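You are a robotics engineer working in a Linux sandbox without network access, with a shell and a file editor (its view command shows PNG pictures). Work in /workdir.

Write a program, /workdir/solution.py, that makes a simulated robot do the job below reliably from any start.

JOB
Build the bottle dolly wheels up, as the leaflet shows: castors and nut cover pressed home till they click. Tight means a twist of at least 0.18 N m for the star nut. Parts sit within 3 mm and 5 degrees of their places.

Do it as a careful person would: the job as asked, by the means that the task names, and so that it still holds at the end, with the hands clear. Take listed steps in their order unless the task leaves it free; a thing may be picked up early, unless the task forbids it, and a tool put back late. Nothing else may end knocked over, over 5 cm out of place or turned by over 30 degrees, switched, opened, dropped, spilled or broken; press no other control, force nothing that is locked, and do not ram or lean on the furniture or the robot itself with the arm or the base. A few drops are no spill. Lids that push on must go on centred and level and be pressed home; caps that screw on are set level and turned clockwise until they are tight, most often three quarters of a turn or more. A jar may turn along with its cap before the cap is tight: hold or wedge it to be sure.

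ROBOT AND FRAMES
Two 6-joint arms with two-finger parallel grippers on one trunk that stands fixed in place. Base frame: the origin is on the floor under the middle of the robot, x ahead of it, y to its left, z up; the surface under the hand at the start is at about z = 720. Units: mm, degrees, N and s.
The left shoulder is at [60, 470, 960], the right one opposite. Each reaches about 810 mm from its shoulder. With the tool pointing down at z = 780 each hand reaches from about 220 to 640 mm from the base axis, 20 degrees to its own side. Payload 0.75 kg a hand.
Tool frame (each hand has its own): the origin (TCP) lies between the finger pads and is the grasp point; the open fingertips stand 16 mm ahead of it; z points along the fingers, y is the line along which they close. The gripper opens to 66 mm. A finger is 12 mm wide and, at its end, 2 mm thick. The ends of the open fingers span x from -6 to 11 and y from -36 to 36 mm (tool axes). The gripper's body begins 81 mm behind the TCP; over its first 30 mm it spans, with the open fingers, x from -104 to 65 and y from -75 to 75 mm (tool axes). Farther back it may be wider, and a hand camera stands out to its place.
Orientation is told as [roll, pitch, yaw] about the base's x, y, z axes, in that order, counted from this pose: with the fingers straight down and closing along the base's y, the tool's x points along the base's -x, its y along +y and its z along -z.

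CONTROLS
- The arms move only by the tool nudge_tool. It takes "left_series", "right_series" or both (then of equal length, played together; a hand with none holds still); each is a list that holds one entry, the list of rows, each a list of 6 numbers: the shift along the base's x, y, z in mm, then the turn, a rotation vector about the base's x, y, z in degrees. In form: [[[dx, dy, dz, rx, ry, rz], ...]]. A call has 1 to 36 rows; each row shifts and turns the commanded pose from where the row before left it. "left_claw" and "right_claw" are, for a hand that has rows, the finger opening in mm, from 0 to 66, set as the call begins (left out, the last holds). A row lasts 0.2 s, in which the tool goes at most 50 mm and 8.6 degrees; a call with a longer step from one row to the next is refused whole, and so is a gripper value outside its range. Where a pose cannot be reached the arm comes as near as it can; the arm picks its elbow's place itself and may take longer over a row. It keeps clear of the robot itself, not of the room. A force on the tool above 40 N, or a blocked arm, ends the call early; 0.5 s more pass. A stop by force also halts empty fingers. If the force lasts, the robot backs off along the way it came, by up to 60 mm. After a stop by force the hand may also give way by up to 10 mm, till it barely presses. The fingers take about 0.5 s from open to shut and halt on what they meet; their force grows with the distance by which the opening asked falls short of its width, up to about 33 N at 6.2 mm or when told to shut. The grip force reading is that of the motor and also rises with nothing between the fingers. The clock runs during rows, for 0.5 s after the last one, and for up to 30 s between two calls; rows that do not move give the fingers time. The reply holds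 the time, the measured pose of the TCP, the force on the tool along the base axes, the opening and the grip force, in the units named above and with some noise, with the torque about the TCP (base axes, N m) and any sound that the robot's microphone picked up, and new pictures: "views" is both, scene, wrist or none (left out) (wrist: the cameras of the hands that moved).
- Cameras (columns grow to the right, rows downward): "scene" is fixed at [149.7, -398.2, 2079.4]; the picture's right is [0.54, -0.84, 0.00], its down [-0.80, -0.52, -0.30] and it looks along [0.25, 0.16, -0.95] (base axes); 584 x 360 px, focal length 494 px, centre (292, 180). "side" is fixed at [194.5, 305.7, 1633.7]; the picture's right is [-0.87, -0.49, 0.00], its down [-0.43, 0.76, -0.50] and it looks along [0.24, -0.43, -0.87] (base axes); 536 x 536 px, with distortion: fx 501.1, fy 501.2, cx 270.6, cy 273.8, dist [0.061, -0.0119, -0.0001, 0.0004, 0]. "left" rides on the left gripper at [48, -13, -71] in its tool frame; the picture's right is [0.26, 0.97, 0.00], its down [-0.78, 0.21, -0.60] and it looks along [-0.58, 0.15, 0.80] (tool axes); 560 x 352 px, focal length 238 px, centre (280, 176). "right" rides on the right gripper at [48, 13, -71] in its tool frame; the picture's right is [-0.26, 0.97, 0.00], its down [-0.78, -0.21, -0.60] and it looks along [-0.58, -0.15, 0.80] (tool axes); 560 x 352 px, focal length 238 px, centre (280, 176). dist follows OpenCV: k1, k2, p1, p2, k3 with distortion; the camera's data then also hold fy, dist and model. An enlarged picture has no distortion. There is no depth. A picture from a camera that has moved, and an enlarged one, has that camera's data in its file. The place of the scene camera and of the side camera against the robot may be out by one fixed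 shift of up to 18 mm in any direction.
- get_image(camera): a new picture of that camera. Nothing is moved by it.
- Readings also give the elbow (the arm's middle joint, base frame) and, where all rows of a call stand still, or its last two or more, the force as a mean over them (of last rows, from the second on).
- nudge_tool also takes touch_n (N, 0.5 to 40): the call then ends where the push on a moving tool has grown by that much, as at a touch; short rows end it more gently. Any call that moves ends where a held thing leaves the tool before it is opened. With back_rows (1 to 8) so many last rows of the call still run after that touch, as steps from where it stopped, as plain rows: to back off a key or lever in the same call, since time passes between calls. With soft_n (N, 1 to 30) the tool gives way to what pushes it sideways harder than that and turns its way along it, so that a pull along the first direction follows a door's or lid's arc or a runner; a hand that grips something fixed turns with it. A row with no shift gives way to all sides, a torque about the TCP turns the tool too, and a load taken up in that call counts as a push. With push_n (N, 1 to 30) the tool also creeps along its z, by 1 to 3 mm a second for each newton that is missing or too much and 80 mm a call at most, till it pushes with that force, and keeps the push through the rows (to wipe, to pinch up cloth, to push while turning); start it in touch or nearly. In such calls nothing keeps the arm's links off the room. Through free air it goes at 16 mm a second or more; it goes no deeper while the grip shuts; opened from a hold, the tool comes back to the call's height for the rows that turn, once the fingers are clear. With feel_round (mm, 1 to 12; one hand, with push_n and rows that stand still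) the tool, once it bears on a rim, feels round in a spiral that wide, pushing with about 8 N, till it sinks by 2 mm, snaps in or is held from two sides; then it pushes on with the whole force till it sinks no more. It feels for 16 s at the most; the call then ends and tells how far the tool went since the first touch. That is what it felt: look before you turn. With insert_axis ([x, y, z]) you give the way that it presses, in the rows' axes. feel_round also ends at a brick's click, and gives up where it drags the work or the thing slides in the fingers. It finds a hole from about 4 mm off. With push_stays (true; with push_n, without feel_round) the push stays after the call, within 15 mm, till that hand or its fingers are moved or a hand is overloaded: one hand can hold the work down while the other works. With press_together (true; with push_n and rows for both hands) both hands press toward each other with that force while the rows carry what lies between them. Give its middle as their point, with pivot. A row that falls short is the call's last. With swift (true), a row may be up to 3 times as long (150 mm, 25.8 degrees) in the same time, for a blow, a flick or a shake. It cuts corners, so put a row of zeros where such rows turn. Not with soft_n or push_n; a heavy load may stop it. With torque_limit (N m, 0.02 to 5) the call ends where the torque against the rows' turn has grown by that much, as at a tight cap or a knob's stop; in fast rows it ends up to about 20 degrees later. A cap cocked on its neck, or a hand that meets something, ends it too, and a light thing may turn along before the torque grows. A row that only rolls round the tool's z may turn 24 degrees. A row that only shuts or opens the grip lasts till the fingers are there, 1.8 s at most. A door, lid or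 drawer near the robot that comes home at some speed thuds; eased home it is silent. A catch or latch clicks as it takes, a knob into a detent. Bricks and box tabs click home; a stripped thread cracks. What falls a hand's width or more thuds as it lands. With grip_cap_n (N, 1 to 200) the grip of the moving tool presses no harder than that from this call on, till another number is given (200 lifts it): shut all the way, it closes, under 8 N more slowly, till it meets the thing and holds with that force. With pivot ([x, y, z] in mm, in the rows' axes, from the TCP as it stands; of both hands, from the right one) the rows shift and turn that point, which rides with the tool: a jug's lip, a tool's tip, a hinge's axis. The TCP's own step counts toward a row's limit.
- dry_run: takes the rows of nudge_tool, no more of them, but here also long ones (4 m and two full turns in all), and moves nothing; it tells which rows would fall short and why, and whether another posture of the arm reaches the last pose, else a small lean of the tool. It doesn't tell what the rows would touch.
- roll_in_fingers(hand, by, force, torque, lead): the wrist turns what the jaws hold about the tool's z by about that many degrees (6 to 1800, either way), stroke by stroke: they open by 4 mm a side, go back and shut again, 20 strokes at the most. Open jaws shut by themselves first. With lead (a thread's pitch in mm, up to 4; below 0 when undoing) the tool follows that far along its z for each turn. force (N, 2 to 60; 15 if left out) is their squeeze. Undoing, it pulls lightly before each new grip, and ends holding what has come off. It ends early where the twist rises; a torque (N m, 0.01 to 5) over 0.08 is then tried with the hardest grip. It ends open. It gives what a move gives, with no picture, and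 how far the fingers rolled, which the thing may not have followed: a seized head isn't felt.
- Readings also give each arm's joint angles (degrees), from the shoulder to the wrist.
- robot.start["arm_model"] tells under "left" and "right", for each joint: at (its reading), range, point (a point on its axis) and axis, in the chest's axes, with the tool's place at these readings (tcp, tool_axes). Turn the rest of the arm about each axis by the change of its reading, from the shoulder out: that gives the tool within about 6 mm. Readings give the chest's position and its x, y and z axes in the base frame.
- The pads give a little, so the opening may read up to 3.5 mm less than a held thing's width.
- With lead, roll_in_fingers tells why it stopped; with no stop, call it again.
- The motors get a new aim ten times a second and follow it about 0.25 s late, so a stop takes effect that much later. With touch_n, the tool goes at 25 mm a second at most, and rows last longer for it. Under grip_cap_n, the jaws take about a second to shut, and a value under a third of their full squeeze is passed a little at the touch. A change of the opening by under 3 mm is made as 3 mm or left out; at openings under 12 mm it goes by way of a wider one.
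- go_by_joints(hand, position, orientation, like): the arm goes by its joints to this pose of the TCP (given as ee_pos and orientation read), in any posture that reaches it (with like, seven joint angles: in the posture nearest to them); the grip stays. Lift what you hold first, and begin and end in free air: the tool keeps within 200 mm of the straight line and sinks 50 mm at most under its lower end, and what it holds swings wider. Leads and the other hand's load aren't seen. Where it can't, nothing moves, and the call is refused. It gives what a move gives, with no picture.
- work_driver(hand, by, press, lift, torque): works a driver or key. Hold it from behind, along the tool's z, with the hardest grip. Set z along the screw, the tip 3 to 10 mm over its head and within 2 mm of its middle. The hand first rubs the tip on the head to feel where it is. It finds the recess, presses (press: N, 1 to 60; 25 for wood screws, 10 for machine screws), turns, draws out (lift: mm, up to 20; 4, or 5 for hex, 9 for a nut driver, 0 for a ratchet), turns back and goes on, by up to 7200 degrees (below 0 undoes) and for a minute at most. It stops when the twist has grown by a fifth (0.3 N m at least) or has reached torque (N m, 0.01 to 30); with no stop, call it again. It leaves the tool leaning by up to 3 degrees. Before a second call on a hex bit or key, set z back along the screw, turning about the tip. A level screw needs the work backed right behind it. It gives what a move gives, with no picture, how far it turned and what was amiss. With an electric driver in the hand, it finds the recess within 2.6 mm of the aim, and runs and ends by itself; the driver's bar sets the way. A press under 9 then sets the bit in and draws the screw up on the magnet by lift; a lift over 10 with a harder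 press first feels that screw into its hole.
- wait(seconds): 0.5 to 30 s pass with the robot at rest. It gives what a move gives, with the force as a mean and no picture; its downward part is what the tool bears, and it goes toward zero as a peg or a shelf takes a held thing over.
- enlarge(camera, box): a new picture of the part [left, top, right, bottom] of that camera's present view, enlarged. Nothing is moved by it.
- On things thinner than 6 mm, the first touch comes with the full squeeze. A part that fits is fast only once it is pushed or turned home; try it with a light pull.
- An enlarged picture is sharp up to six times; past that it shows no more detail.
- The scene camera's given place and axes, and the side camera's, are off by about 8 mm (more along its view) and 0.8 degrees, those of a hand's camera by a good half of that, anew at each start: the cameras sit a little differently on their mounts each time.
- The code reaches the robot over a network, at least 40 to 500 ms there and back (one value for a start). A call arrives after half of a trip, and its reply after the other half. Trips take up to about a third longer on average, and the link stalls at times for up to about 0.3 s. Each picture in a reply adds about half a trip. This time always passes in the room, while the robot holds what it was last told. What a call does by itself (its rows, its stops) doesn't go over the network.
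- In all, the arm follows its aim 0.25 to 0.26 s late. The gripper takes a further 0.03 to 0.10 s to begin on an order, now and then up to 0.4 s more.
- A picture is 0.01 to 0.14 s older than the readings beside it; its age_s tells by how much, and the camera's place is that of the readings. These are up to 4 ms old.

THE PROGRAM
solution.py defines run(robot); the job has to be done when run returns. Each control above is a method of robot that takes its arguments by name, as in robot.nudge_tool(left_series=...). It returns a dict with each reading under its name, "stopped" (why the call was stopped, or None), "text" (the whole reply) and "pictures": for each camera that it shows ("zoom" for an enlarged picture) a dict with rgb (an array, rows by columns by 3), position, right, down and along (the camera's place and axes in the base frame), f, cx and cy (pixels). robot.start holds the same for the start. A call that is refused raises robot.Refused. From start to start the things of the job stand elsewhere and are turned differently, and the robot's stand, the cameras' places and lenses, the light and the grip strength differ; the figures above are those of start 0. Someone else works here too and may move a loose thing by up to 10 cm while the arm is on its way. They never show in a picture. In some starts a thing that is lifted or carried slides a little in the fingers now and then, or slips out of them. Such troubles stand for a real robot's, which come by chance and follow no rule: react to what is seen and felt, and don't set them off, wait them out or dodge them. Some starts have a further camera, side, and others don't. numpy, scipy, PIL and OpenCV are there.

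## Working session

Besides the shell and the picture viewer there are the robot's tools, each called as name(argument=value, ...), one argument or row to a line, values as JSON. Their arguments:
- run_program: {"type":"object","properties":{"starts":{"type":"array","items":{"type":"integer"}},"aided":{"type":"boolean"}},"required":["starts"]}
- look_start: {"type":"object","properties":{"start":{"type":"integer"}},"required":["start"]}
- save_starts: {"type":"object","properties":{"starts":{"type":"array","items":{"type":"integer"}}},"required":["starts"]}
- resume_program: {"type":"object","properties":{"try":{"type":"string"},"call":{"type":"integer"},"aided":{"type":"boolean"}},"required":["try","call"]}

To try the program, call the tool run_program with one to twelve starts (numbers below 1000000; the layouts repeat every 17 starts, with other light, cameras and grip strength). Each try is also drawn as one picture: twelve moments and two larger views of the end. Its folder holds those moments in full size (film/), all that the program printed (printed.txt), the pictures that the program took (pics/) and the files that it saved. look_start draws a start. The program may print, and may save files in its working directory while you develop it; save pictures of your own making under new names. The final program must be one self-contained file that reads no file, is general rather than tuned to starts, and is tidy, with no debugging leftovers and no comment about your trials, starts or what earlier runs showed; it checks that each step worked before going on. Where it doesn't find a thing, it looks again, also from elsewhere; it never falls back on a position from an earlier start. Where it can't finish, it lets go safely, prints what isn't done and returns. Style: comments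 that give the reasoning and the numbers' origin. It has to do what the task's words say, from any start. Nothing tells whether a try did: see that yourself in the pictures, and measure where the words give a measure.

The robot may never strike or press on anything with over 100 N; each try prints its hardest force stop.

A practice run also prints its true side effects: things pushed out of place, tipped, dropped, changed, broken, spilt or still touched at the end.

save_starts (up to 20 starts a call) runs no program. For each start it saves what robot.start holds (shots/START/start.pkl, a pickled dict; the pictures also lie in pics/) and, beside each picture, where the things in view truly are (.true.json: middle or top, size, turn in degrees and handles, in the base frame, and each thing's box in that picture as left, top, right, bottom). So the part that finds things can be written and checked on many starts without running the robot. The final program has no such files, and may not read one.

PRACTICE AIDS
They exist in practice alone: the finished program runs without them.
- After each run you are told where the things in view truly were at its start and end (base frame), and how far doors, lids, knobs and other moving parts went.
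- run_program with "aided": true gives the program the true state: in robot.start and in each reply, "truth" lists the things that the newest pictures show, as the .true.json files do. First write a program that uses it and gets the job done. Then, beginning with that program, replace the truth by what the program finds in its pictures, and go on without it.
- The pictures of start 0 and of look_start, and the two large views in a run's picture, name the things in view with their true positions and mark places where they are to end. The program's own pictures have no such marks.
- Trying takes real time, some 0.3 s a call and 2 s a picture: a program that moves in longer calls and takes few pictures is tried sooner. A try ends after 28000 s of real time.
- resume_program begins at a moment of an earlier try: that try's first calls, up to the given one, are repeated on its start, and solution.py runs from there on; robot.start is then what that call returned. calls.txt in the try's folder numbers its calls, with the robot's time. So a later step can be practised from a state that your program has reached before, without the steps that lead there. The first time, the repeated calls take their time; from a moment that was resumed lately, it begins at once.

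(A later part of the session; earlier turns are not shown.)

```bash
cd /workdir; wc -l src/*.py; cat src/k_job.py
```

```text
   122 src/a_geom.py
   141 src/b_shape.py
   143 src/c_parts.py
   296 src/d_vision.py
   288 src/e_hand.py
   122 src/f_bench.py
   247 src/g_look.py
   118 src/h_calibrate.py
   310 src/i_handle.py
   240 src/j_dolly.py
   417 src/k_job.py
  2444 total


# ---------------------------------------------------------------------------------------------
# The job, in the leaflet's order. Each step starts from whatever state it finds, so that it can
# simply be called again after a setback.
# ---------------------------------------------------------------------------------------------

PARTS = {ARM: 5, PLATE: 1, NUT: 1, COVER: 1, CASTOR: 5}
PITCH = 2.5  # of the stud's thread, as measured
TIGHT = 0.27  # N m: half as much again as the task asks, for the error of the reading


class Job(Builder):
    def __init__(self, robot):
        super().__init__(robot)
        # An arm enters between the hub's wedges, whose tops are 21.4 above the slot's floor; it may
        # hang 2.5 lower than it seems. The nut sinks by only 1.5 before its thread holds it up, so it
        # has to be well centred instead.
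        self.seats = [Seat(ARM, self.hub, pose(axes=rz(72 * k)) @ pose([ARM_RADIUS, 0, 0]), 24, 16.5,
                           point=(-46.2, 0, 5.2), give=0.7) for k in range(5)]
        self.seats += [Seat(PLATE, self.hub, pose(DECK * UP), 24, 19.8),
                       Seat(NUT, self.hub, pose((DECK + 15) * UP), 9, 10, slack=1.7)]
        self.vacated = []  # places in the tray that arms have left

    def free(self, kind):
        return [seat for seat in self.seats if seat.kind is kind and not seat.part]

    def take_stock(self):
        """Finds the castor tray with its parts, and the arm tray. The arms wait for the left hand."""
        self.search(RACK, 1, [(430, -380, 170)])
        self.search(TRAY, 1, [(430, 230, 170)])
        rack = self.all(RACK)[0]
        for kind in (PLATE, NUT, COVER):
            self.search(kind, 1, [(*rack.centre[:2], 140)])
        # Fallen castors have rolled round the block.
        self.search(CASTOR, 5, [(*place(rack.pose, (x, y, 0))[:2], 115) for x in (160, -60) for y in (110, -110)])
        self.floor = TABLE
        self.place_wall()

    def place_wall(self):
        """The leaflet stands behind the castor tray and whatever lies beyond it."""
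        rack, = self.all(RACK)
        far = max(place(inv(rack.pose) @ t.pose, t.shape.hull)[:, 0].max() for t in [rack] + self.all(CASTOR))
        self.wall = rack.pose @ pose([far + 12, 60, 0])

    def find_again(self, thing):
        """Finds a thing that was dropped or moved. Someone else moves a thing by 10 cm at the most."""
        near = [(*thing.centre[:2], 130)]
        if thing is self.dolly:
            others = [t for t in self.things if t is not thing]
            self.things = list(others)
            try:
                self.search(thing.kind, 1, near)
                thing.pose = thing.kind.nearest_twin(self.things[-1].pose, thing.pose)
            finally:
                self.things = others + [thing]
            return
        hand = min((h for h in (self.left, self.right) if not h.load), key=lambda h: np.linalg.norm(h.tool[:3, 3] - thing.centre))
        for seat in self.free(thing.kind):  # it may have fallen onto its seat
            if np.linalg.norm(self.misfit(thing, seat)[:2]) < 12:
                thing.pose = self.target(seat, thing.pose)
                thing.stray = True
                if self.inspect(hand, thing, thorough=True):
                    return
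        if thing in self.things:
            self.things.remove(thing)
        known = self.all(thing.kind)
        self.search(thing.kind, PARTS[thing.kind] - len(self.mounted(thing.kind)), near)
        for found in self.all(thing.kind):
            found.stray |= found not in known

    def site_hub(self, turn=None):
        """Moves the bare hub to the best spot, with this turn or with any."""
        hand, hub, spot = self.right, self.dolly, self.best_spot()
        if turn is None and not hand.load and np.linalg.norm(spot - hub.pose[:3, 3]) < 12:
            return
        turns = range(-60, 61, 15) if turn is None else wrap(turn, 72) + np.array([0, -72, 72])
        self.move(hand, [hub], BY_STUD, [pose(spot, rz(heading(hub.pose[:3, 0]) + t)) for t in turns])
        if not self.inspect(hand, hub):
            raise Lost(hub)

    def bearing(self, hand, seat):
        """How far round the dolly a seat is from facing a hand's shoulder."""
        centre = self.dolly.pose[:3, 3]
        return wrap(heading(self.target(seat)[:3, 3] - centre) - heading(SHOULDERS[hand.side] - centre))

    def effort(self, hand, seat, grips, frame):
        """How strained a hand is at a seat when the dolly has the pose frame: with its load, or
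        else with the best of these grips."""
        tools, costs = (inv(hand.hold)[None], 0) if hand.load else (grips.tools, grips.costs)
        turns = (0,) if seat.kind.repeats == 1 else np.arange(0, 360, 30)
        ends = frame @ seat.bearer.pose @ seat.at @ pose(axes=rz(turns))[:, None] @ tools
        # It is cramped by the robot's deck on the one side, and by the leaflet on the other.
        leaflet = (inv(self.wall @ pose(axes=ry(WALL_LEAN))) @ ends)[..., 0, :] @ np.c_[PALM.hull, [1] * len(PALM.hull)].T
        cramped = (np.maximum(260 - ends[..., 0, 3], 0) + 2 * np.maximum(leaflet.max(-1) + 15, 0)) / 8
        return np.min(hand.strain(ends) + hand.strain(shifted(ends, 50 * UP)) + cramped + costs)

    def swing_dolly(self, turn):
        """Slides the dolly to its best spot and turns it by up to this much. It is taken by an arm
        or, if none is in reach, by the stud, which may slip in the fingers."""
        dolly = self.dolly
        by_arm = Grips(30, 44, [(arm.pose @ tool, cost) for arm in self.mounted(ARM)
                                for tool, cost in zip(BY_WAIST.tools, BY_WAIST.costs)])
        for grips, most in [(by_arm, 108), (by_arm, 72), (BY_STUD, 108), (by_arm, 36)]:
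            if grips is BY_STUD and self.mounted(PLATE):
                continue
            goal = pose(self.best_spot(), rz(np.clip(turn, -most, most)) @ dolly.pose[:3, :3])
            choices = [(self.choose(hand, dolly, grips, [goal]), hand) for hand in (self.left, self.right) if not hand.load]
            for _, hand in sorted((c for c in choices if c[0]), key=lambda c: c[0][0]):
                self.park(self.other(hand))
                self.grasp(hand, [dolly], grips, [goal])
                hand.load = None
                self.slide(hand, goal, 2 if grips is BY_STUD else -2)
                self.let_go(hand)
                if not self.inspect(hand, dolly):
                    raise Lost(dolly)
                return
        raise Setback('the dolly cannot be turned')

    def offer(self, hand, kind, grips):
        """The free seat that a hand can best fill. The dolly is moved if there is none, or if it has
        got so near to other things that an arm might come to lie on them."""
        seats = self.free(kind)
        for seat in seats:
            if any(self.engaged(thing, seat) for thing in self.all(kind)):
                return seat
        for attempt in range(5):
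            efforts = [self.effort(hand, seat, grips, self.dolly.pose) for seat in seats]
            spot, axes = self.best_spot(), self.dolly.pose[:3, :3]
            least, turn = min((abs(turn) / 150 + self.effort(hand, seat, grips, pose(spot, rz(turn) @ axes)), turn)
                              for turn in range(-180, 180, 6) for seat in seats)
            crowded = kind is ARM and self.leeway(self.dolly.pose[:3, 3]) < min(self.leeway(spot), 10) - 6
            if min(efforts) < max(1.4, least + 0.5) and (attempt or not crowded):
                return seats[np.argmin(efforts + np.abs([self.bearing(hand, seat) for seat in seats]) / 1000)]
            if self.mounted(ARM):
                self.swing_dolly(turn)
            else:
                self.site_hub(turn)
        raise Setback(f'no seat for the {kind.name} is in reach')

    def fetch(self, hand, seat, grips, things=None):
        """Gets a part for a seat into the fingers. One that is part way onto its seat is taken
        where it is."""
        if not hand.load:
            self.park(self.other(hand))
            things = [t for t in self.all(seat.kind) if self.engaged(t, seat)] or things or self.all(seat.kind)
            turns = (0,) if seat.kind.repeats == 1 else range(0, 360, 30)
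            self.grasp(hand, things, grips, [self.target(seat) @ pose(axes=rz(turn)) for turn in turns])
            if not self.engaged(hand.load, seat):
                self.vacated += [hand.load.pose] * (seat.kind is ARM)
                self.lift(hand)

    def bring_nearer(self, hand):
        """Moves an arm that is too far off for a proper grip to a place that another has left."""
        places = [where for where in self.vacated if self.vacant(ARM.shape, where, hand.load)]
        if not places:
            raise Setback('no arm is in reach')
        self.move(hand, self.all(ARM), ANYHOW, places[:2])

    def lay_arm(self):
        """Lays an arm on its peg, and with it turns the hub so that the next slot is in reach."""
        hand = self.left
        if hand.load and hand.grips is ANYHOW:
            self.bring_nearer(hand)
        seat = self.offer(hand, ARM, BY_SIDES)
        try:
            self.fetch(hand, seat, BY_SIDES)
        except NoGrip:
            self.bring_nearer(hand)
            self.fetch(hand, seat, BY_SIDES)
        arm, seat = hand.load, self.offer(hand, ARM, BY_SIDES)
        self.insert(hand, seat, self.target(seat), short=1.5)
        self.lower(hand, seat)
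        turns = [self.bearing(hand, other) for other in self.free(ARM) if other is not seat]
        turn = min(turns, key=abs) if turns else 0
        spot, grip = self.best_spot(), inv(self.dolly.pose) @ hand.tool
        goals = [pose(spot, rz(np.clip(turn, -rest, rest) - turn) @ self.dolly.pose[:3, :3]) for rest in range(36, 110, 6)]
        for goal in [goal for goal in goals if hand.strain(goal @ grip) < 1.5][:1]:
            self.slide(hand, goal)
        self.let_go(hand)
        self.confirm(hand, arm, seat)
        self.seats.append(Seat(CASTOR, seat.part, pose([SOCKET_X, 0, DECK - STEM]), STEM + 2, STEM - 4.5, 6.5))

    def lay_plate(self):
        hand = self.right
        seat = self.offer(hand, PLATE, BY_BOSS)
        if not hand.load:
            # The plate will hide the hub, which is then known only by the arms. These have shifted on
            # their pegs as the dolly was turned.
            self.park(self.left)
            self.survey(hand)
        self.fetch(hand, seat, BY_BOSS)
        plate = hand.load
        self.insert(hand, seat, self.handiest(hand, seat))
        self.lower(hand, seat)
        self.let_go(hand)
        self.confirm(hand, plate, seat)

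    def twist(self, hand, seat, span, push):
        """Turns the held nut clockwise by up to span, and returns whether it got tight. The hand
        bears down, so that friction holds the dolly; that gives some 0.5 N m before the dolly turns
        along, and so spares the thread. A nut that runs free reads up to 0.15 N m, the wrist's friction."""
        axis, tool, angle, torques = self.target(seat)[:3, 3], hand.tool, 0, [0.15]
        while angle < span:
            excess = torques[-1] - min(np.median(torques), 0.2)
            angles = np.linspace(angle, min(angle + (12 if excess > 0.12 else 40), span), 6)
            path = [shifted(turned(tool, -a * UP, axis), -PITCH * a / 360 * UP) for a in angles]
            hand.check(hand.press(path, push + 8 * (excess > 0.12), pace=20))
            angle, torques = angles[-1], torques + [hand.moment[2]]
            if max(min(torques[-2:]), torques[-1] - 0.2) - min(np.median(torques), 0.2) > TIGHT:
                return True
        return False

    def screw_nut(self):
        hand, (nut,) = self.right, self.all(NUT)
        seat = self.offer(hand, NUT, UPRIGHT)
        if not self.engaged(nut, seat):
            # A nut that lay near the robot is held aslant. Its thread is only started that way.
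            self.fetch(hand, seat, BY_FLANGE)
            self.insert(hand, seat, self.handiest(hand, seat, -140))
            self.twist(hand, seat, 60, 9)
        for _ in range(7):  # it takes three turns, and the wrist makes nearly one at a time
            if hand.load:
                self.let_go(hand, 25)
            rolls = hand.joints(nut.pose @ UPRIGHT.tools)[:, 5]
            wound_back = UPRIGHT.only(zip(UPRIGHT.tools, np.abs(rolls + 155) / 20))
            self.grasp(hand, [nut], wound_back)
            self.measure_hold(hand)
            if not self.sight(hand, seat) or np.linalg.norm(self.misfit(nut, seat)[:2]) > 4:
                raise Setback('the star nut is not on the stud')
            if self.twist(hand, seat, 160 - hand.q[5], 16):
                self.let_go(hand)
                self.confirm(hand, nut, seat)
                self.seats.append(Seat(COVER, seat.part, pose(14.5 * UP), 6.5, 4.3, slack=2.5))
                return
        raise Setback('the star nut does not get tight')

    def snap_in(self, hand, seat):
        """Puts the load on its seat and presses it home: in the fingers or, if it slides in them, from
        above. The click tells that it is home."""
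        part, tips = hand.load, ON_TOP[seat.kind]
        self.insert(hand, seat, self.handiest(hand, seat))
        self.bear_on(hand, seat, inv(hand.hold))
        if not hand.clicked:
            hand.relax()
            self.measure_hold(hand)
            if not self.sight(hand, seat) or np.linalg.norm(self.misfit(part, seat)[:2]) > max(seat.slack, 5):
                self.lift(hand, 25)
                raise Setback(f'the {part.kind.name} has missed its seat')
            self.let_go(hand)
            part.pose = shifted(self.target(seat, part.pose), seat.entered / 2 * UP)
            if not self.inspect(hand, part) or not self.sight(hand, seat):
                raise Lost(part)
            choice = self.engaged(part, seat) and self.choose(hand, part, tips)
            if choice:
                self.reach_for(hand, part, tips, choice[1])
                hand.shift(-TIP_GAP * UP, pace=2.5)
                self.bear_on(hand, seat, backed(choice[1], -TIP_GAP))
        if hand.clicked:
            self.count_in(part, seat, self.target(seat, part.pose))
        self.let_go(hand)
        if not seat.part:
            raise Setback(f'the {part.kind.name} does not click')

    def fit_cover(self):
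        hand = self.right
        seat = self.offer(hand, COVER, UPRIGHT)
        try:
            self.fetch(hand, seat, BY_RIM)
        except NoGrip:
            self.drag(hand, *self.all(COVER), BY_RIM)
            self.fetch(hand, seat, BY_RIM)
        self.snap_in(hand, seat)

    def clearings(self, hand, thing):
        """Spots where a hand can get at a thing from all sides, the best first. For the left hand they
        are in the arm tray; for the right hand on the castors' block or in the other half of that tray."""
        if hand is self.left:
            tray, spots = self.all(TRAY)[0], box(range(-100, 101, 25), (-45, 0, 45), (TRAY_FLOOR,))
        else:
            tray, spots = self.all(RACK)[0], box((-50, -75, -100, 72), (-45, 0, 45), (TRAY_FLOOR,))
            spots[spots[:, 0] > 0, 2] = BLOCK_TOP
        costs, spots = np.abs(spots[:, 1]) / 5, place(tray.pose, spots)
        costs += np.abs(spots[:, 0] - 390) / 2
        for other in self.all(CASTOR):
            costs += (other is not thing) * 3 * np.maximum(95 - np.linalg.norm(spots - other.centre, axis=1), 0)
        return list(spots[np.argsort(costs)])

    def rests(self, hand, castor):
        """Poses for a castor in the open. It can rest on an ear, on its back, or on its wheel and stem;
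        the two nearest of these attitudes are offered."""
        spot = self.clearings(hand, castor)[0]
        rests = sorted((rx(90), rx(-90), ry(-94), ry(65)), key=lambda rest: -rest[2] @ castor.pose[2, :3])
        return [pose(spot - [*(axes @ castor.shape.centre)[:2], (castor.shape.hull @ axes[2]).min()], axes)
                for axes in yawed(30, rests[:2])]

    def urgency(self, castor):
        """First comes a castor that is part way into its socket. Next comes one that stands outside
        the block's holes, as it topples when the tray is jolted."""
        holes = place(self.all(RACK)[0].pose, [centre for centre, _, _ in RACK.model[1]])
        loose = castor.tilt < 30 and np.linalg.norm((holes - castor.pose[:3, 3])[:, :2], axis=1).min() > 15
        return 100 if any(self.engaged(castor, seat) for seat in self.free(CASTOR)) else 6 * loose

    def underfoot(self, castor):
        """Whether a castor has fallen so near the dolly that each is in the other's way."""
        return castor.tilt > 30 and np.linalg.norm((castor.centre - self.dolly.centre)[:2]) < DOLLY_RADIUS + 50

    def next_castor(self):
        """The castor that is the least trouble, the hand that picks it up, its grips, and where it is
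        to be laid first, if anywhere. One that lies is taken by its stem and passed to the other hand;
        if its stem is hard to get at, or it has fallen by the dolly, it is first moved into the open."""
        options = []
        for hand, castor in itertools.product((self.left, self.right), self.all(CASTOR)):
            for grips, trouble in [(BY_EARS, 0), (BY_STEM, 6)] + [(grips, 11) for grips in ROUGH]:
                trouble -= self.urgency(castor)
                if trouble < min((option[0] for option in options), default=np.inf):
                    rests = self.rests(hand, castor) if grips in ROUGH or castor.stray and self.underfoot(castor) else None
                    choice = self.choose(hand, castor, grips, rests)
                    if choice:
                        options.append((choice[0] + trouble, castor, hand, grips, rests))
        if options:
            return min(options, key=lambda option: option[0])[1:]
        # One may have rolled beyond the place assumed for the leaflet, or behind the dolly's castors.
        self.place_wall()
        for castor in filter(self.underfoot, self.all(CASTOR)):
            castor.stray = True
            self.swing_dolly(24)
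        raise NoGrip('no castor can be gripped as it lies')

    def fit_castor(self):
        holder = next((hand for hand in (self.left, self.right) if hand.load), None)
        castor, hand, grips, rests = (holder.load, holder, holder.grips, None) if holder else self.next_castor()
        if rests or grips in ROUGH:
            self.move(hand, [castor], grips, rests or self.rests(hand, castor))
            castor.stray, grips = False, BY_STEM
        fitter = hand if grips is BY_EARS else self.other(hand)
        seat = self.offer(fitter, CASTOR, self.usable(hand, castor, grips) if grips is BY_EARS and not holder else BY_EARS)
        if grips is BY_STEM:
            self.pick_up(hand, [castor], grips)
            self.hand_over(hand, BY_EARS, self.target(seat))
        self.fetch(fitter, seat, BY_EARS, [castor])
        self.snap_in(fitter, self.offer(fitter, CASTOR, BY_EARS))

    def handiest(self, hand, seat, roll=0):
        """A seat's pose; for a round part, turned so that the wrist is nearest to a roll."""
        targets = self.target(seat) @ pose(axes=rz((0,) if seat.kind.repeats == 1 else np.arange(0, 360, 5)))
        tools = targets @ inv(hand.hold)
        return targets[np.argmin(hand.strain(tools) + np.abs(hand.joints(tools)[:, 5] - roll) / 100)]

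    def persist(self, step, *arguments):
        """Tries a step till it works, finding again whatever gets lost on the way. A load with which
        it has failed twice is put down, to be taken afresh."""
        lost, failures = [], 0
        for attempts_left in range(9, -1, -1):
            try:
                while lost:
                    self.find_again(lost[-1])
                    lost.pop()
                if failures == 2:
                    failures = 0
                    self.withdraw(self.left if self.left.load else self.right)
                return step(*arguments)
            except (Setback, self.robot.Refused) as setback:
                if not attempts_left:
                    raise
                if not isinstance(setback, Lost):
                    failures = failures + 1 if self.left.load or self.right.load else 0
                elif setback.thing not in lost:
                    lost.append(setback.thing)

    def add(self, kind, count):
        """Fits one more part of a kind, unless so many are on already."""
        steps = {ARM: self.lay_arm, PLATE: self.lay_plate, NUT: self.screw_nut, COVER: self.fit_cover,
                 CASTOR: self.fit_castor}
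        if len(self.mounted(kind)) < count:
            steps[kind]()

    def work(self):
        self.persist(self.calibrate, self.right)
        self.persist(self.take_stock)
        self.persist(self.site_hub)
        self.persist(self.calibrate, self.left)
        self.persist(self.search, ARM, 5, [(*self.all(TRAY)[0].centre[:2], 140)])
        for kind, count in PARTS.items():
            for k in range(count):
                self.persist(self.add, kind, k + 1)

    def withdraw(self, hand):
        """Leaves a load on its seat or in a tray, and takes the hand out of the way."""
        thing = hand.load
        if thing and any(self.engaged(thing, seat) for seat in self.free(thing.kind)):
            self.let_go(hand)
        elif thing:
            source = np.array([*thing.source[:2, 3], place(thing.source, thing.shape.hull)[:, 2].min()])
            spots = [source] if thing is self.dolly else self.clearings(hand, thing) + [source]
            if thing.kind is CASTOR:  # it cannot stand by itself, and needs room to topple
                spots = [spot for spot in spots if spot[2] < TABLE + BLOCK_TOP / 2][:1]
            turns = yawed(30, [rot(swing(hand.tool[:3, 2], -UP)) @ thing.pose[:3, :3]]) + [thing.source[:3, :3]]
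            targets = [pose(spot - [0, 0, (thing.shape.hull @ axes[2]).min()], axes) for spot in spots for axes in turns]
            self.put_down(hand, [where for where in targets if self.vacant(thing.shape, where, thing)])
        self.park(hand)


def run(robot):
    job = Job(robot)
    try:
        job.work()
    except (Setback, robot.Refused) as setback:
        print('Cannot finish:', setback)
    for hand in (job.left, job.right):
        try:
            job.withdraw(hand)
        except (Setback, robot.Refused) as setback:
            print(f'The {hand.side} hand stays where it is:', setback)
    missing = [f'{count - len(job.mounted(kind))} x {kind.name}' for kind, count in PARTS.items()
               if len(job.mounted(kind)) < count]
    print('Not fitted: ' + ', '.join(missing) if missing else 'The dolly is built.')
```

```bash
cd /workdir; cat src/i_handle.py src/j_dolly.py
```

```text
# ---------------------------------------------------------------------------------------------
# Picking up and putting down.
# ---------------------------------------------------------------------------------------------

class Grips:
    """Ways to hold a part: the tool's poses in the part's frame and what each costs, with the
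    part's width between the fingers and their opening on the way there. Flat faces can only slide
    and turn between the pads."""

    def __init__(self, girth, opening, choices, flat=False):
        self.girth, self.opening, self.flat = girth, opening, flat
        self.tools, self.costs = (np.array(column) for column in zip(*choices))

    def bite(self):
        """The space that the fingertips sweep as they close."""
        return Shape([(box((-6, 6), (-self.opening / 2, self.opening / 2), (8, 16)), 'dark')], spacing=1.0)

    def only(self, choices):
        return Grips(self.girth, self.opening, choices, self.flat)


def backed(tool, distance):
    return tool @ pose([0, 0, -distance])


def from_above(point, turn, lean=0, roll=0):
    """With lean below 0 the fingers point away from the camera's side."""
    return pose(point, rz(turn) @ ry(lean) @ rx(roll) @ DOWN_AXES)


def by_the_middle(heights, turns, leans, rolls=(0,)):
    """Grips with the fingertips, which stand 16 mm ahead of the tool's point, at the first of these
    heights or, for want of room, at a later one."""
    return [(backed(from_above((0, 0, height + 5 + abs(lean) / 14), turn, lean, roll), 11),
             (lean / 15) ** 2 + (roll / 6) ** 2 + 1.5 * k)
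            for k, height in enumerate(heights) for turn in turns for lean in leans for roll in rolls]


BY_STUD = Grips(13, 40, by_the_middle((30,), range(0, 360, 15), range(-40, 41, 8)))
BY_BOSS = Grips(37.4, 56, by_the_middle((6,), range(0, 360, 15), range(-30, 31, 6)))
BY_FLANGE = Grips(45, 60, by_the_middle((2, 5, 7.5), range(0, 360, 12), range(-48, 49, 6), (0, -8, 8)))
UPRIGHT = Grips(45, 62, by_the_middle((1,), range(0, 360, 5), (0,)))
BY_RIM = Grips(28, 42, by_the_middle((2, 4.5), range(0, 360, 15), range(-36, 37, 6)))
BY_SIDES = Grips(30, 44, [(from_above((x, 0, 23), 180, lean), (lean / 20) ** 2 + (x + 5) / 30)
                          for x in (-5, 7, 20) for lean in range(-30, 11, 5)], flat=True)
BY_WAIST = Grips(30, 44, [(from_above((0, 0, 23), turn, lean), (lean / 20) ** 2)
                          for turn in (0, 180) for lean in range(-30, 31, 10)])
# Leaning across an arm holds it by its edges, which will do for carrying it.
ANYHOW = Grips(30, 48, [(from_above((x, 0, 23 + 0.3 * abs(roll)), turn, lean, roll),
                         (lean / 25) ** 2 + (roll / 10) ** 2 + abs(x) / 25)
                        for x in (-25, 0, 25) for turn in (0, 180) for lean in range(-40, 41, 10)
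                        for roll in range(-36, 37, 6)])
# The wheel is on the far side from the camera, which would else see nothing of the fork.
BY_EARS = Grips(27.8, 48, [(from_above((4, 0, 43), 0, lean), (lean / 15) ** 2) for lean in range(-25, 26, 5)],
                flat=True)
# The gripper leans away from the wheel, if at all, to leave room there for the other hand.
BY_STEM = Grips(11, 28, [(pose((0, 0, 5), rz(around) @ ry(90)) @ backed(from_above((0, 0, 0), turn, side * lean), short),
                          (lean / 20) ** 2 + (short - 5) / 5)
                         for around in range(0, 360, 10) for turn, side in ((0, 1), (180, -1))
                         for lean in (0, 15, 30) for short in (5, 9, 12)])
# These only do for carrying a fallen castor: on the ears, on the fork's edges and across the wheel.
ROUGH = [Grips(27.8, 40, [(pose(point, ry(around)) @ backed(from_above((0, 0, 0), turn), short), (short - 5) / 6)
                          for point in ((3, 0, 36), AXLE) for around in range(-135, 136, 15)
                          for turn in (0, 180) for short in (5, 11)]),
         Grips(25.8, 38, [(pose((0.8, 0, 25), rx(side * 90) @ ry(around)) @ backed(from_above((0, 0, 0), turn, lean), short),
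                           (short - 10) / 5 + (around / 20) ** 2)
                          for side in (1, -1) for around in (-20, 0, 20) for turn in (90, 270)
                          for lean in range(-45, 46, 15) for short in (10, 16, 22)]),
         Grips(40, 51, [(pose(AXLE, rx(side * 90)) @ backed(from_above((0, 0, 0), turn + aside, lean, roll), short),
                         1 + (short - 10) / 4 + (roll / 15) ** 2 + (aside / 60) ** 2)
                        for side in (1, -1) for turn in (90, 270) for aside in range(-60, 61, 15)
                        for lean in range(-45, 46, 15) for roll in (-12, 0, 12) for short in (10, 14)])]
# For pressing with the fingertips, which stand TIP_GAP over the part: on the cover's top, and astride
# the wheel so that it cannot roll away.
TIP_GAP = 5.0
ON_TOP = {COVER: Grips(14, 14, [(from_above((0, 0, 26 + TIP_GAP), turn), 0) for turn in range(0, 360, 15)]),
          CASTOR: Grips(18, 18, [(from_above((AXLE[0], 0, 86 + TIP_GAP), turn), 0) for turn in (90, 270)])}


class Handler(Surveyor):
    def clear_at(self, hand, tool, openings, ignore=(), extra=()):
        """The room for the gripper at a pose and on its way in."""
        obstacles = self.obstacles(hand, ignore) + list(extra)
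        return min(self.gap(hand.fingers(backed(tool, back), opening) + hand.body(hand.joints(backed(tool, back))),
                            obstacles, 6) for back, opening in itertools.product((0, 15, 35), openings))

    def choose(self, hand, thing, grips, targets=None):
        """The best of these grips on a thing with which it can be taken to one of the targets
        (poses for the thing), as (cost, tool in the thing's frame); None if there is none."""
        tools = thing.pose @ grips.tools
        costs = (grips.costs + hand.strain(tools) + hand.strain(backed(tools, 55))
                 + 0.1 * travel_time(hand.joints(tools), hand.q) + (angle_between(tools[:, :3, 2], -UP) / 45) ** 4)
        # A quick test against the table and the robot's deck spares most of the full ones.
        body = np.vstack([place(at, thinned(shape.skin, 150)) for shape, at in hand.fingers(pose(), grips.opening) + [(PALM, pose())]])
        points = body @ np.swapaxes(tools[:, :3, :3], 1, 2) + tools[:, None, :3, 3]
        inside = [((points > solid.min(0)) & (points < solid.max(0))).all(2) for solid in ROBOT_DECK.corners]
        costs[np.any(inside + [points[..., 2] < TABLE], (0, 2))] = np.inf
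        for failed in thing.failed:
            costs += 3 * np.exp(-np.sum((grips.tools - failed) ** 2 * [4, 4, 4, 0.01], (1, 2)))
        if targets is not None:
            ends = np.array(targets)[None] @ grips.tools[:, None]
            later = (hand.strain(ends) + hand.strain(shifted(ends, 50 * UP))
                     + 0.1 * travel_time(hand.joints(ends), hand.joints(tools)[:, None]))
            costs = costs + later.min(1)
        obstacles, best = self.obstacles(hand), None
        trays = [(tray.shape, tray.pose) for tray in self.all(TRAY) + self.all(RACK)]
        for k in cheapest(costs, 400):
            if best and costs[k] > best[0]:
                break
            # A tray's thin rim must not get between the fingers, which would take the tray along.
            room = self.gap([(grips.bite, tools[k])], trays, 4)
            if room <= 1 or self.gap(hand.fingers(tools[k], grips.opening) + [(PALM, tools[k])], obstacles, 2) <= 1:
                continue
            room = min(room, self.clear_at(hand, tools[k], [grips.opening]),
                       self.clear_at(hand, tools[k], [grips.girth], [thing]))
            cost = costs[k] + (4 - min(room, 4)) ** 2 / 3
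            if room > 1 and (best is None or cost < best[0]) and (targets is None or any(
                    self.clear_at(hand, ends[k, j], [grips.girth + 12], [thing]) > 1 for j in cheapest(later[k], 6))):
                best = cost, grips.tools[k]
        return best

    def usable(self, hand, thing, grips):
        """Those of the grips that a hand can take on a thing as it lies, if any, with their costs there."""
        choices = [self.choose(hand, thing, grips.only([one])) for one in zip(grips.tools, grips.costs)]
        choices = [choice for choice in choices if choice]
        return grips.only([(tool, cost - min(c for c, _ in choices)) for cost, tool in choices]) if choices else grips

    def reach_for(self, hand, thing, grips, grip):
        """Brings the open fingers round a thing, after a last look at it from just before."""
        skin = place(inv(grip), thing.shape.skin)
        mouth = max(20 - skin[(np.abs(skin[:, :2]) < [14, 40]).all(1), 2].min(), 3)
        self.go(hand, hand.joints(backed(thing.pose @ grip, max(55, mouth + 10))), 2, grips.opening)
        before = thing.pose
        if not self.locate(hand, thing):
            raise Lost(thing)
        if np.linalg.norm(offset(thing.pose, before, grip[:3, 3]) / [8, 8, 8, 8, 8, 8]) > 1:
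            raise Setback(f'the {thing.kind.name} was not where it had been')
        tool, hand.clicked = thing.pose @ grip, False
        step = hand.line_up(tool, tool[:3, 2], mouth, within=1.0)
        free = hand.force
        hand.check(hand.shift(step))
        miss = tool[:3, 3] - hand.tool[:3, 3]
        if np.linalg.norm(miss) > 4.5 and (free - hand.force) @ tool[:3, 2] < 4:  # only friction held it back
            hand.check(hand.shift(miss))
            miss = tool[:3, 3] - hand.tool[:3, 3]
        if np.linalg.norm(miss) > 6:
            hand.shift(-tool[:3, 2] * mouth)
            raise Setback(f'the fingers did not get round the {thing.kind.name}')
        if miss @ tool[:3, 2] > 1:
            hand.check(hand.shift(tool[:3, 2] * (miss @ tool[:3, 2])))

    def close_on(self, hand, thing, grips, grip):
        hold = inv(hand.tool) @ thing.pose
        hand.grip(0)
        if not -5 < hand.width - grips.girth < 6:
            hand.grip(grips.opening)
            hand.shift(-hand.tool[:3, 2] * 40)
            raise Setback(f'the fingers did not get hold of the {thing.kind.name}')
        hand.load, hand.girth, hand.grips, hand.meant = thing, hand.width, grips, grip
        hand.hold = hand.squared(hold)

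    def measure_hold(self, hand):
        """Finds how the load sits in the fingers, which shift it as they close and may let it slide.
        As it must be there, a lower bar will do: the dark parts show few edges from so near, and
        glare may hide the colour."""
        thing, picture, flat = hand.load, hand.picture(hand.load.surround(6)), hand.grips.flat
        hold = hand.squared(hand.hold) if flat else hand.hold
        doubt = np.kron(np.eye(2), hand.tool[:3, :3]) * ((4, 0.7, 4, 1, 5, 0.8) if flat else (3, 3, 3, 4, 4, 4))
        slips = [[np.zeros(6)], np.vstack([np.eye(6), -np.eye(6)])[::2] * [7, 7, 7, 12, 12, 12]]
        best, spread = Sighting(thing.pose), doubt @ doubt.T
        for steps in slips:
            guesses, capture = [hand.tool @ moved(hold, step, inv(hold)[:3, 3]) for step in steps], 4
            if hand.grips is BY_EARS:
                guesses, capture = [castor_from_behind(picture, guesses, spread)], 0
            best = max(best, self.examine(picture, thing.shape, guesses, spread, thing, capture),
                       key=lambda sighting: sighting.score - 0.02 * (sighting is not best))
            if best.edges > 0.66 or steps is not slips[0] and best.edges > 0.58:
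                break
        found = best.edges + max(best.colour, 0.5) / 4 > 0.68
        if found:
            thing.pose, hand.hold = best.pose, inv(hand.tool) @ best.pose
        return found

    def grasp(self, hand, things, grips, targets=None):
        """Looks at whichever of the things is the easiest to take to one of the targets, and shuts
        the fingers on it."""
        for thing in things[:1] if len(things) == 1 else self.by_ease(hand, things, grips, targets):
            if not self.inspect(hand, thing):
                raise Lost(thing)
            choice = self.choose(hand, thing, grips, targets)
            if choice:
                thing.source = thing.pose
                thing.failed.append(choice[1])
                self.reach_for(hand, thing, grips, choice[1])
                self.close_on(hand, thing, grips, choice[1])
                thing.failed.clear()
                return
        raise NoGrip(f'the {hand.side} hand finds no grip on the {things[0].kind.name}')

    def by_ease(self, hand, things, grips, targets):
        choices = [(self.choose(hand, thing, grips, targets), thing) for thing in things]
        return [thing for _, thing in sorted((c for c in choices if c[0]), key=lambda c: c[0][0] - 9 * c[1].stray)]

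    def lift(self, hand, height=40):
        """Lifts the load straight up, and then if need be out from under the robot's deck."""
        start = hand.tool
        ends = [hand.joints(shifted(start, (ahead, 0, height))) for ahead in (0, 20, 40)]
        deck = [self.gap([(hand.load.shape, hand.tool_at(q) @ hand.hold)], [(ROBOT_DECK, pose())], 12) for q in ends]
        hand.follow(hand.straight(shifted(start, min(height, 24) * UP), 8) + [ends[np.argmax(deck)]], pace=10, rest=1)
        self.measure_hold(hand)

    def let_go(self, hand, back=45):
        before = hand.tool
        hand.relax()
        if hand.load in self.things and np.linalg.norm((hand.tool - before)[:3, 3]) > 10:
            raise Setback(f'the {hand.load.kind.name} has come off its support')
        opening, hand.load = hand.girth + 16, None
        hand.grip(opening)
        hand.follow(hand.straight(backed(hand.tool, back), 10), pace=15, rest=1)

    def meeting(self, giver, taker, grips):
        """Where the giver should hold its load, and by which of the grips the taker should get it
        there. Both hands point down as far as they can, and keep low in case it falls."""
        aloft = pose(2 * TABLE * UP)  # whether the fingers miss each other does not depend on where they meet
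        holding = giver.fingers(aloft @ inv(giver.hold)) + [(PALM, aloft @ inv(giver.hold))]
        rooms = np.array([self.gap(taker.fingers(tool, grips.opening) + taker.fingers(tool, grips.girth) + [(PALM, tool)],
                                   holding, 4) for tool in aloft @ grips.tools])
        fares = grips.costs + np.where(rooms > 0.5, (4 - rooms) ** 2 / 3, np.inf)
        places = box(range(270, 480, 50), range(-160, 161, 40), range(810, 980, 40))
        turns, options = Rotation.random(4000, random_state=0).as_matrix(), []
        for j in cheapest(fares, 3):
            pointing = np.array([inv(giver.hold)[:3, 2], grips.tools[j, :3, 2]])
            poses = pose(places[:, None], turns[((turns @ pointing.T)[:, 2] < -0.35).all(1)]).reshape(-1, 4, 4)
            tools, takes = poses @ inv(giver.hold), poses @ grips.tools[j]
            costs = (fares[j] + (poses[:, 2, 3] - TABLE) / 120 + giver.strain(tools) + giver.strain(backed(tools, 45))
                     + taker.strain(takes) + taker.strain(backed(takes, 80)))
< truncated lines 240-286 >
...rism(circle(18, step=30)[1:], 0, 0)[:12]:
            thing.pose = shifted(start, step)
            options += [(choice[0], tuple(step)) for choice in [self.choose(hand, thing, grips)] if choice]
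        thing.pose = start
        choice = self.choose(hand, thing, tips)
        if not options or not choice:
            raise NoGrip(f'the {thing.kind.name} cannot be got at')
        self.reach_for(hand, thing, tips, choice[1])
        hand.shift(-TIP_GAP * UP, pace=2.5)
        tool, step = hand.tool, np.array(min(options)[1])
        hand.check(hand.press([shifted(tool, share * step) for share in (0, 0.5, 1)], 6, pace=3))
        thing.pose = shifted(thing.pose, (hand.tool - tool)[:3, 3] * [1, 1, 0])
        hand.relax()
        hand.follow(hand.straight(backed(hand.tool, 40), 10), pace=15, rest=1)

    def pick_up(self, hand, things, grips, targets=None):
        """Picks up one of the things, unless the hand holds one already."""
        if not hand.load:
            self.park(self.other(hand))
            self.grasp(hand, things, grips, targets)
            self.lift(hand)

    def move(self, hand, things, grips, targets):
        self.pick_up(hand, things, grips, targets)
        self.put_down(hand, targets)


# ---------------------------------------------------------------------------------------------
# The dolly as far as it is built: where it stands, and bringing parts to their seats on it.
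# ---------------------------------------------------------------------------------------------

class Seat:
    """A place for a part: its pose on the member that bears it, and the point of the part that has
    to find the way in. That point is still clear at the height mouth above its place; it is known
    to be in when it is lower than entered and less than slack aside. A part that is held far from
    that point tips when it is held up, and so seems lower by give mm for each newton."""

    def __init__(self, kind, bearer, at, mouth, entered, slack=4.0, point=(0, 0, 0), give=0.0):
        self.kind, self.bearer, self.at, self.point = kind, bearer, at, np.array(point)
        self.mouth, self.entered, self.slack, self.give = mouth, entered, slack, give
        self.part = None


class Builder(Handler):
    def __init__(self, robot):
        super().__init__(robot)
        self.hub = Thing(HUB, pose())
        self.members = [self.hub]  # with poses in the dolly's frame

    @property
    def dolly(self):
        return next(thing for thing in self.things if thing.kind.name in ('hub', 'dolly'))

    def mounted(self, kind):
        return [member for member in self.members if member.kind is kind]

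    def target(self, seat, like=None):
        """A seat's pose; for a part that may be turned anyhow, with the turn of like."""
        where = self.dolly.pose @ seat.bearer.pose @ seat.at
        return where if like is None or seat.kind.repeats == 1 else nearest_turn(where, like, 0)

    def rebuild(self):
        dolly = self.dolly
        dolly.kind = assembly([(member.kind, member.pose) for member in self.members])
        dolly.shape = dolly.kind.shape

    def misfit(self, thing, seat):
        """The shift and turn by which a part is off a seat."""
        return offset(thing.pose, self.target(seat, thing.pose), seat.point)

    def engaged(self, thing, seat, push=0.0):
        off = self.misfit(thing, seat)
        return (np.linalg.norm(off[:2]) < seat.slack and -4 < off[2] < seat.entered - seat.give * push
                and np.linalg.norm(off[3:5]) < 15)

    def seated(self, thing, seat):
        """The task allows 3 mm and 5 degrees."""
        off = offset(thing.pose, self.target(seat, thing.pose), thing.shape.centre)
        return np.linalg.norm(off[:2]) < 3 and abs(off[2]) < 3 and np.linalg.norm(off[3:]) < 4.5

    def track(self, hand, seat):
        """Refits the dolly in a picture of a seat's surroundings, and then by itself the member
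        that bears the seat, as each has some play. Returns the dolly's sighting. The end of one
        arm is enough to follow a dolly that has stayed put, but not one that has turned."""
        dolly, reach = self.dolly, 50 + seat.kind.shape.radius
        picture = hand.picture(place(self.target(seat), seat.point) + box((-reach, reach), (-reach, reach), (0,)))
        picture = picture.behind(self.in_the_way(picture, dolly.centre, dolly.shape.radius, dolly))
        level = dolly.at_rest
        whole = unmoved = fit(picture, dolly.shape, dolly.pose, (3, 3, 1, 0.1, 0.1, 0.4), level, 2.5)
        # Pressing may have shifted it by some mm, and screwing turned it. Such a fit has to be
        # clearly better, since the arms' grooves look much like their sides.
        steps = [(*shift, 0, 0, 0, 0) for radius in (4, 9) for shift in circle(radius, step=180 / radius + 15)[1:]]
        steps += [(0, 0, 0, 0, 0, turn) for turn in (-4, 4, -9, 9, -15, 15)]
        for step in steps:
            if whole.weakest > 0.6 or whole.seen < GLIMPSE / 2:
                break
            spread = (6, 6, 1, 0.1, 0.1, 1.5 + abs(step[5]))
            sighting = fit(picture, dolly.shape, moved(dolly.pose, np.array(step), np.zeros(3)), spread, level, 3.5)
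            whole = max(whole, sighting, key=lambda s: (s.score + 0.03 * (s is unmoved)) * (s.seen > whole.seen / 2))
        if convincing(whole, GLIMPSE):
            dolly.pose = whole.pose
            self.refit(picture, seat.bearer)
        return whole

    def sight(self, hand, seat):
        """Brings the dolly's pose up to date, however far it has moved within the picture."""
        return (convincing(self.track(hand, seat), GLIMPSE)
                or self.locate(hand, self.dolly) and convincing(self.track(hand, seat), GLIMPSE))

    def refit(self, picture, member):
        frame = self.dolly.pose
        view = picture.behind([(m.shape, frame @ m.pose) for m in self.members if m is not member])
        sighting = fit(view, member.shape, frame @ member.pose, (1.5, 1.5, 0.02, 0.02, 0.02, 1), capture=2.5)
        if convincing(sighting):
            member.pose = inv(frame) @ sighting.pose

    def survey(self, hand):
        """Looks at the whole dolly, and refits each of its members."""
        self.view(hand, self.dolly.centre, 230)
        if not self.locate(hand, self.dolly):
            raise Lost(self.dolly)
        picture = hand.picture(self.dolly.surround(5))
        for member in self.members:
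            self.refit(picture, member)
        self.rebuild()

    def leeway(self, spots):
        """How far the finished dolly would be from the nearest other thing, at each of these spots."""
        return np.min([cKDTree(place(t.pose, t.shape.skin)[:, :2]).query(spots[..., :2])[0]
                       for t in self.things if t not in (self.dolly, self.left.load, self.right.load)], 0) - DOLLY_RADIUS

    def best_spot(self):
        """Where to build: the right hand must reach the middle upright, to press and turn there;
        the dolly must be free to turn; and the nearer to the left hand the better. Other people's
        things may lie beyond the place where the hub was found."""
        spots = box(np.arange(250, 620, 5), np.arange(-220, 150, 5), (TABLE,))
        # The table's edge is not seen, but it is no farther off than the trays' near corners.
        edge = min(place(t.pose, t.shape.hull)[:, 0].min() for t in self.all(TRAY) + self.all(RACK))
        right, left = (np.linalg.norm((spots - SHOULDERS[side])[:, :2], axis=1) for side in ('right', 'left'))
        front = max(edge - 10, 235) + ARM_RADIUS + SOCKET_X
        shortfalls = [22 - self.leeway(spots), right - 555, front - spots[:, 0], spots[:, 0] - max(self.first_x, front) - 15]
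        return spots[np.argmin(left + sum(np.maximum(s, 0) ** 2 for s in shortfalls) / 4)]

    def slide(self, hand, goal, rise=-2):
        """With the fingers on the dolly, slides and turns it on the table. As a rule they bear down
        a little, so as not to lift an arm off its peg."""
        dolly = self.dolly
        start, grip = dolly.pose, inv(dolly.pose) @ hand.tool
        change = offset(goal, start, np.zeros(3)) * [1, 1, 0, 0, 0, 1]
        count = int(max(np.linalg.norm(change[:3]) / 10, abs(change[5]) / 5)) + 1
        hand.follow([hand.joints(shifted(moved(start, change * k / count, np.zeros(3)), rise * UP) @ grip)
                     for k in range(1, count + 1)], pace=12, rest=1)
        dolly.pose = moved(start, offset(hand.tool @ inv(grip), start, np.zeros(3)) * [1, 1, 0, 0, 0, 1], np.zeros(3))

    def vantages(self, hand, seat, tool):
        """Postures near a tool pose from which the camera sees a seat past the load."""
        bearer = self.dolly.pose @ seat.bearer.pose
        marks = place(bearer, thinned(seat.bearer.shape.points, 150))
        weights = 1 / (30 + np.linalg.norm(marks - place(self.target(seat), seat.point), axis=1))
        options = []
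        for radius, angle, height in itertools.product((35, 60, 85, 115), range(0, 360, 30), (0, 30, 60)):
            there = shifted(tool, rz(angle) @ [radius, 0, height])
            if np.isfinite(hand.strain(there)):
                view = View(hand.lens, there @ hand.mount, hand.fingers(there) + [(hand.load.shape, there @ hand.hold)])
                seen = np.average(view.shows(marks), weights=weights)
                options.append(((radius + height) / 600 - seen + 0.2 * hand.strain(there), hand.joints(there)))
        return (q for _, q in sorted(options, key=lambda option: option[0]) if self.room(hand, q) > 8)

    def take_aim(self, hand, seat, target):
        """Looks at the seat from beside it, and at the load."""
        over = shifted(target, (seat.mouth + 30) * UP) @ inv(hand.hold)
        for q in itertools.islice(self.vantages(hand, seat, over), 0, 9, 4):
            self.go(hand, q, 2)
            held = self.measure_hold(hand)
            if self.sight(hand, seat) and held:
                return
        raise Lost(self.dolly) if held else Setback(f'the {seat.kind.name} is not to be seen in the fingers')

    def hover(self, hand, seat, target, aside):
        """Brings the load 4 mm over its seat's mouth, and aside of it by so much outward from the
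        shoulder and to the left. Looks from there correct the aim. Returns the step down to the mouth."""
        outward = unit((target[:3, 3] - SHOULDERS[hand.side]) * [1, 1, 0])
        bias = aside[0] * outward + aside[1] * np.cross(UP, outward)
        for _ in range(3):
            mouth = shifted(self.target(seat, target), seat.mouth * UP + bias) @ inv(hand.hold)
            if np.linalg.norm(mouth[:3, 3] - hand.tool[:3, 3]) > 30:
                self.go(hand, hand.joints(shifted(mouth, 25 * UP)))
            step = hand.line_up(mouth, -UP, 4, place(hand.hold, seat.point))
            self.measure_hold(hand)
            sighting = self.track(hand, seat)
            if sighting.seen > 0.14 and not convincing(sighting, GLIMPSE):
                self.lift(hand, 25)
                raise Lost(self.dolly)
            off = self.misfit(hand.load, seat)[:3] - bias
            if np.linalg.norm(off[:2] - outward[:2] * (off @ outward) / 2) < 0.8:
                break
        return unit(step) * max(off[2] - seat.mouth, 0)

    def enter(self, hand, seat, target, aside):
        """Lowers the load a little way into its seat, and returns whether it went in. The load may
        tip in the fingers instead, so a look has to tell how far it has got."""
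        for step in (self.hover(hand, seat, target, aside) - (seat.mouth - seat.entered + 3) * UP, -3 * UP):
            hand.check(hand.shift(step, pace=2.5))
            if hand.clicked:
                return True
            if self.misfit(hand.load, seat)[2] > seat.entered + 1.8:
                break
            self.measure_hold(hand)
            self.track(hand, seat)
            if self.engaged(hand.load, seat, max(hand.force[2] - 2.5, 0)):  # friction reads as 2.5 N
                return True
        self.lift(hand, 12)
        return False

    def insert(self, hand, seat, target, short=0.5):
        """Gets the load into the mouth of its seat, trying round the seat's place if need be. A hand
        that is held up slides away from its shoulder as its aim sinks on; so it starts a little short."""
        if self.engaged(hand.load, seat):
            return
        for attempt, aside in enumerate(((0, 0), (0, 0), (4, 0), (-4, 0), (0, 3), (0, -3), (7, 0), (-7, 0))):
            if attempt % 4 == 0:
                self.take_aim(hand, seat, target)
            if self.enter(hand, seat, target, np.multiply(aside, seat.slack / 10) - (short, 0)):
                return
        raise Setback(f'the {seat.kind.name} would not go onto its seat')

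    def lower(self, hand, seat):
        """Lowers the load onto its seat. If it binds, it is rocked down."""
        hand.check(hand.shift(-UP * (self.misfit(hand.load, seat)[2] + 2), pace=4))
        if self.misfit(hand.load, seat)[2] > 3:
            target = self.target(seat, hand.load.pose)
            turns = 2 * np.vstack([np.eye(3), -np.eye(3), np.zeros(3)])
            hand.check(hand.press([moved(target, np.r_[0, 0, 0, turn], seat.point) @ inv(hand.hold) for turn in turns], 6, 3))

    def bear_on(self, hand, seat, grip):
        """With the tool at this pose in its frame, presses a part down ever harder till it clicks,
        or till the fingers have slid past it. About three quarters of the push arrive. A push is
        never quite upright, and the dolly slides along with it by up to 7 mm."""
        start = hand.tool @ inv(grip)
        for push in range(16, 53, 6):
            part = hand.tool @ inv(grip)
            target = self.target(seat, part)
            height = offset(part, target, seat.point)[2]
            slid = height < -3 or np.linalg.norm((part - start)[:2, 3]) > 10
            if hand.clicked or slid or not hand.press([shifted(target, height * UP) @ grip], push):
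                break
        self.dolly.pose = shifted(self.dolly.pose, (hand.tool @ inv(grip) - start)[:3, 3] * [1, 1, 0])

    def count_in(self, thing, seat, where):
        seat.part = Thing(thing.kind, inv(self.dolly.pose) @ where)
        self.things.remove(thing)
        self.members.append(seat.part)
        self.rebuild()

    def confirm(self, hand, thing, seat):
        """Checks by a look that a part that was let go sits on its seat, and counts it in."""
        thing.pose = self.target(seat, thing.pose)
        for fresh_view in (False, True):
            if fresh_view:
                self.view(hand, thing.centre, 110, hand.q)
            if self.locate(hand, thing) and self.sight(hand, seat) and self.seated(thing, seat):
                where = self.target(seat, thing.pose)
                play = offset(thing.pose, where, seat.point) * [0.5, 0.5, 0, 0, 0, 1]
                return self.count_in(thing, seat, moved(where, play, seat.point))
        raise Lost(thing)
```

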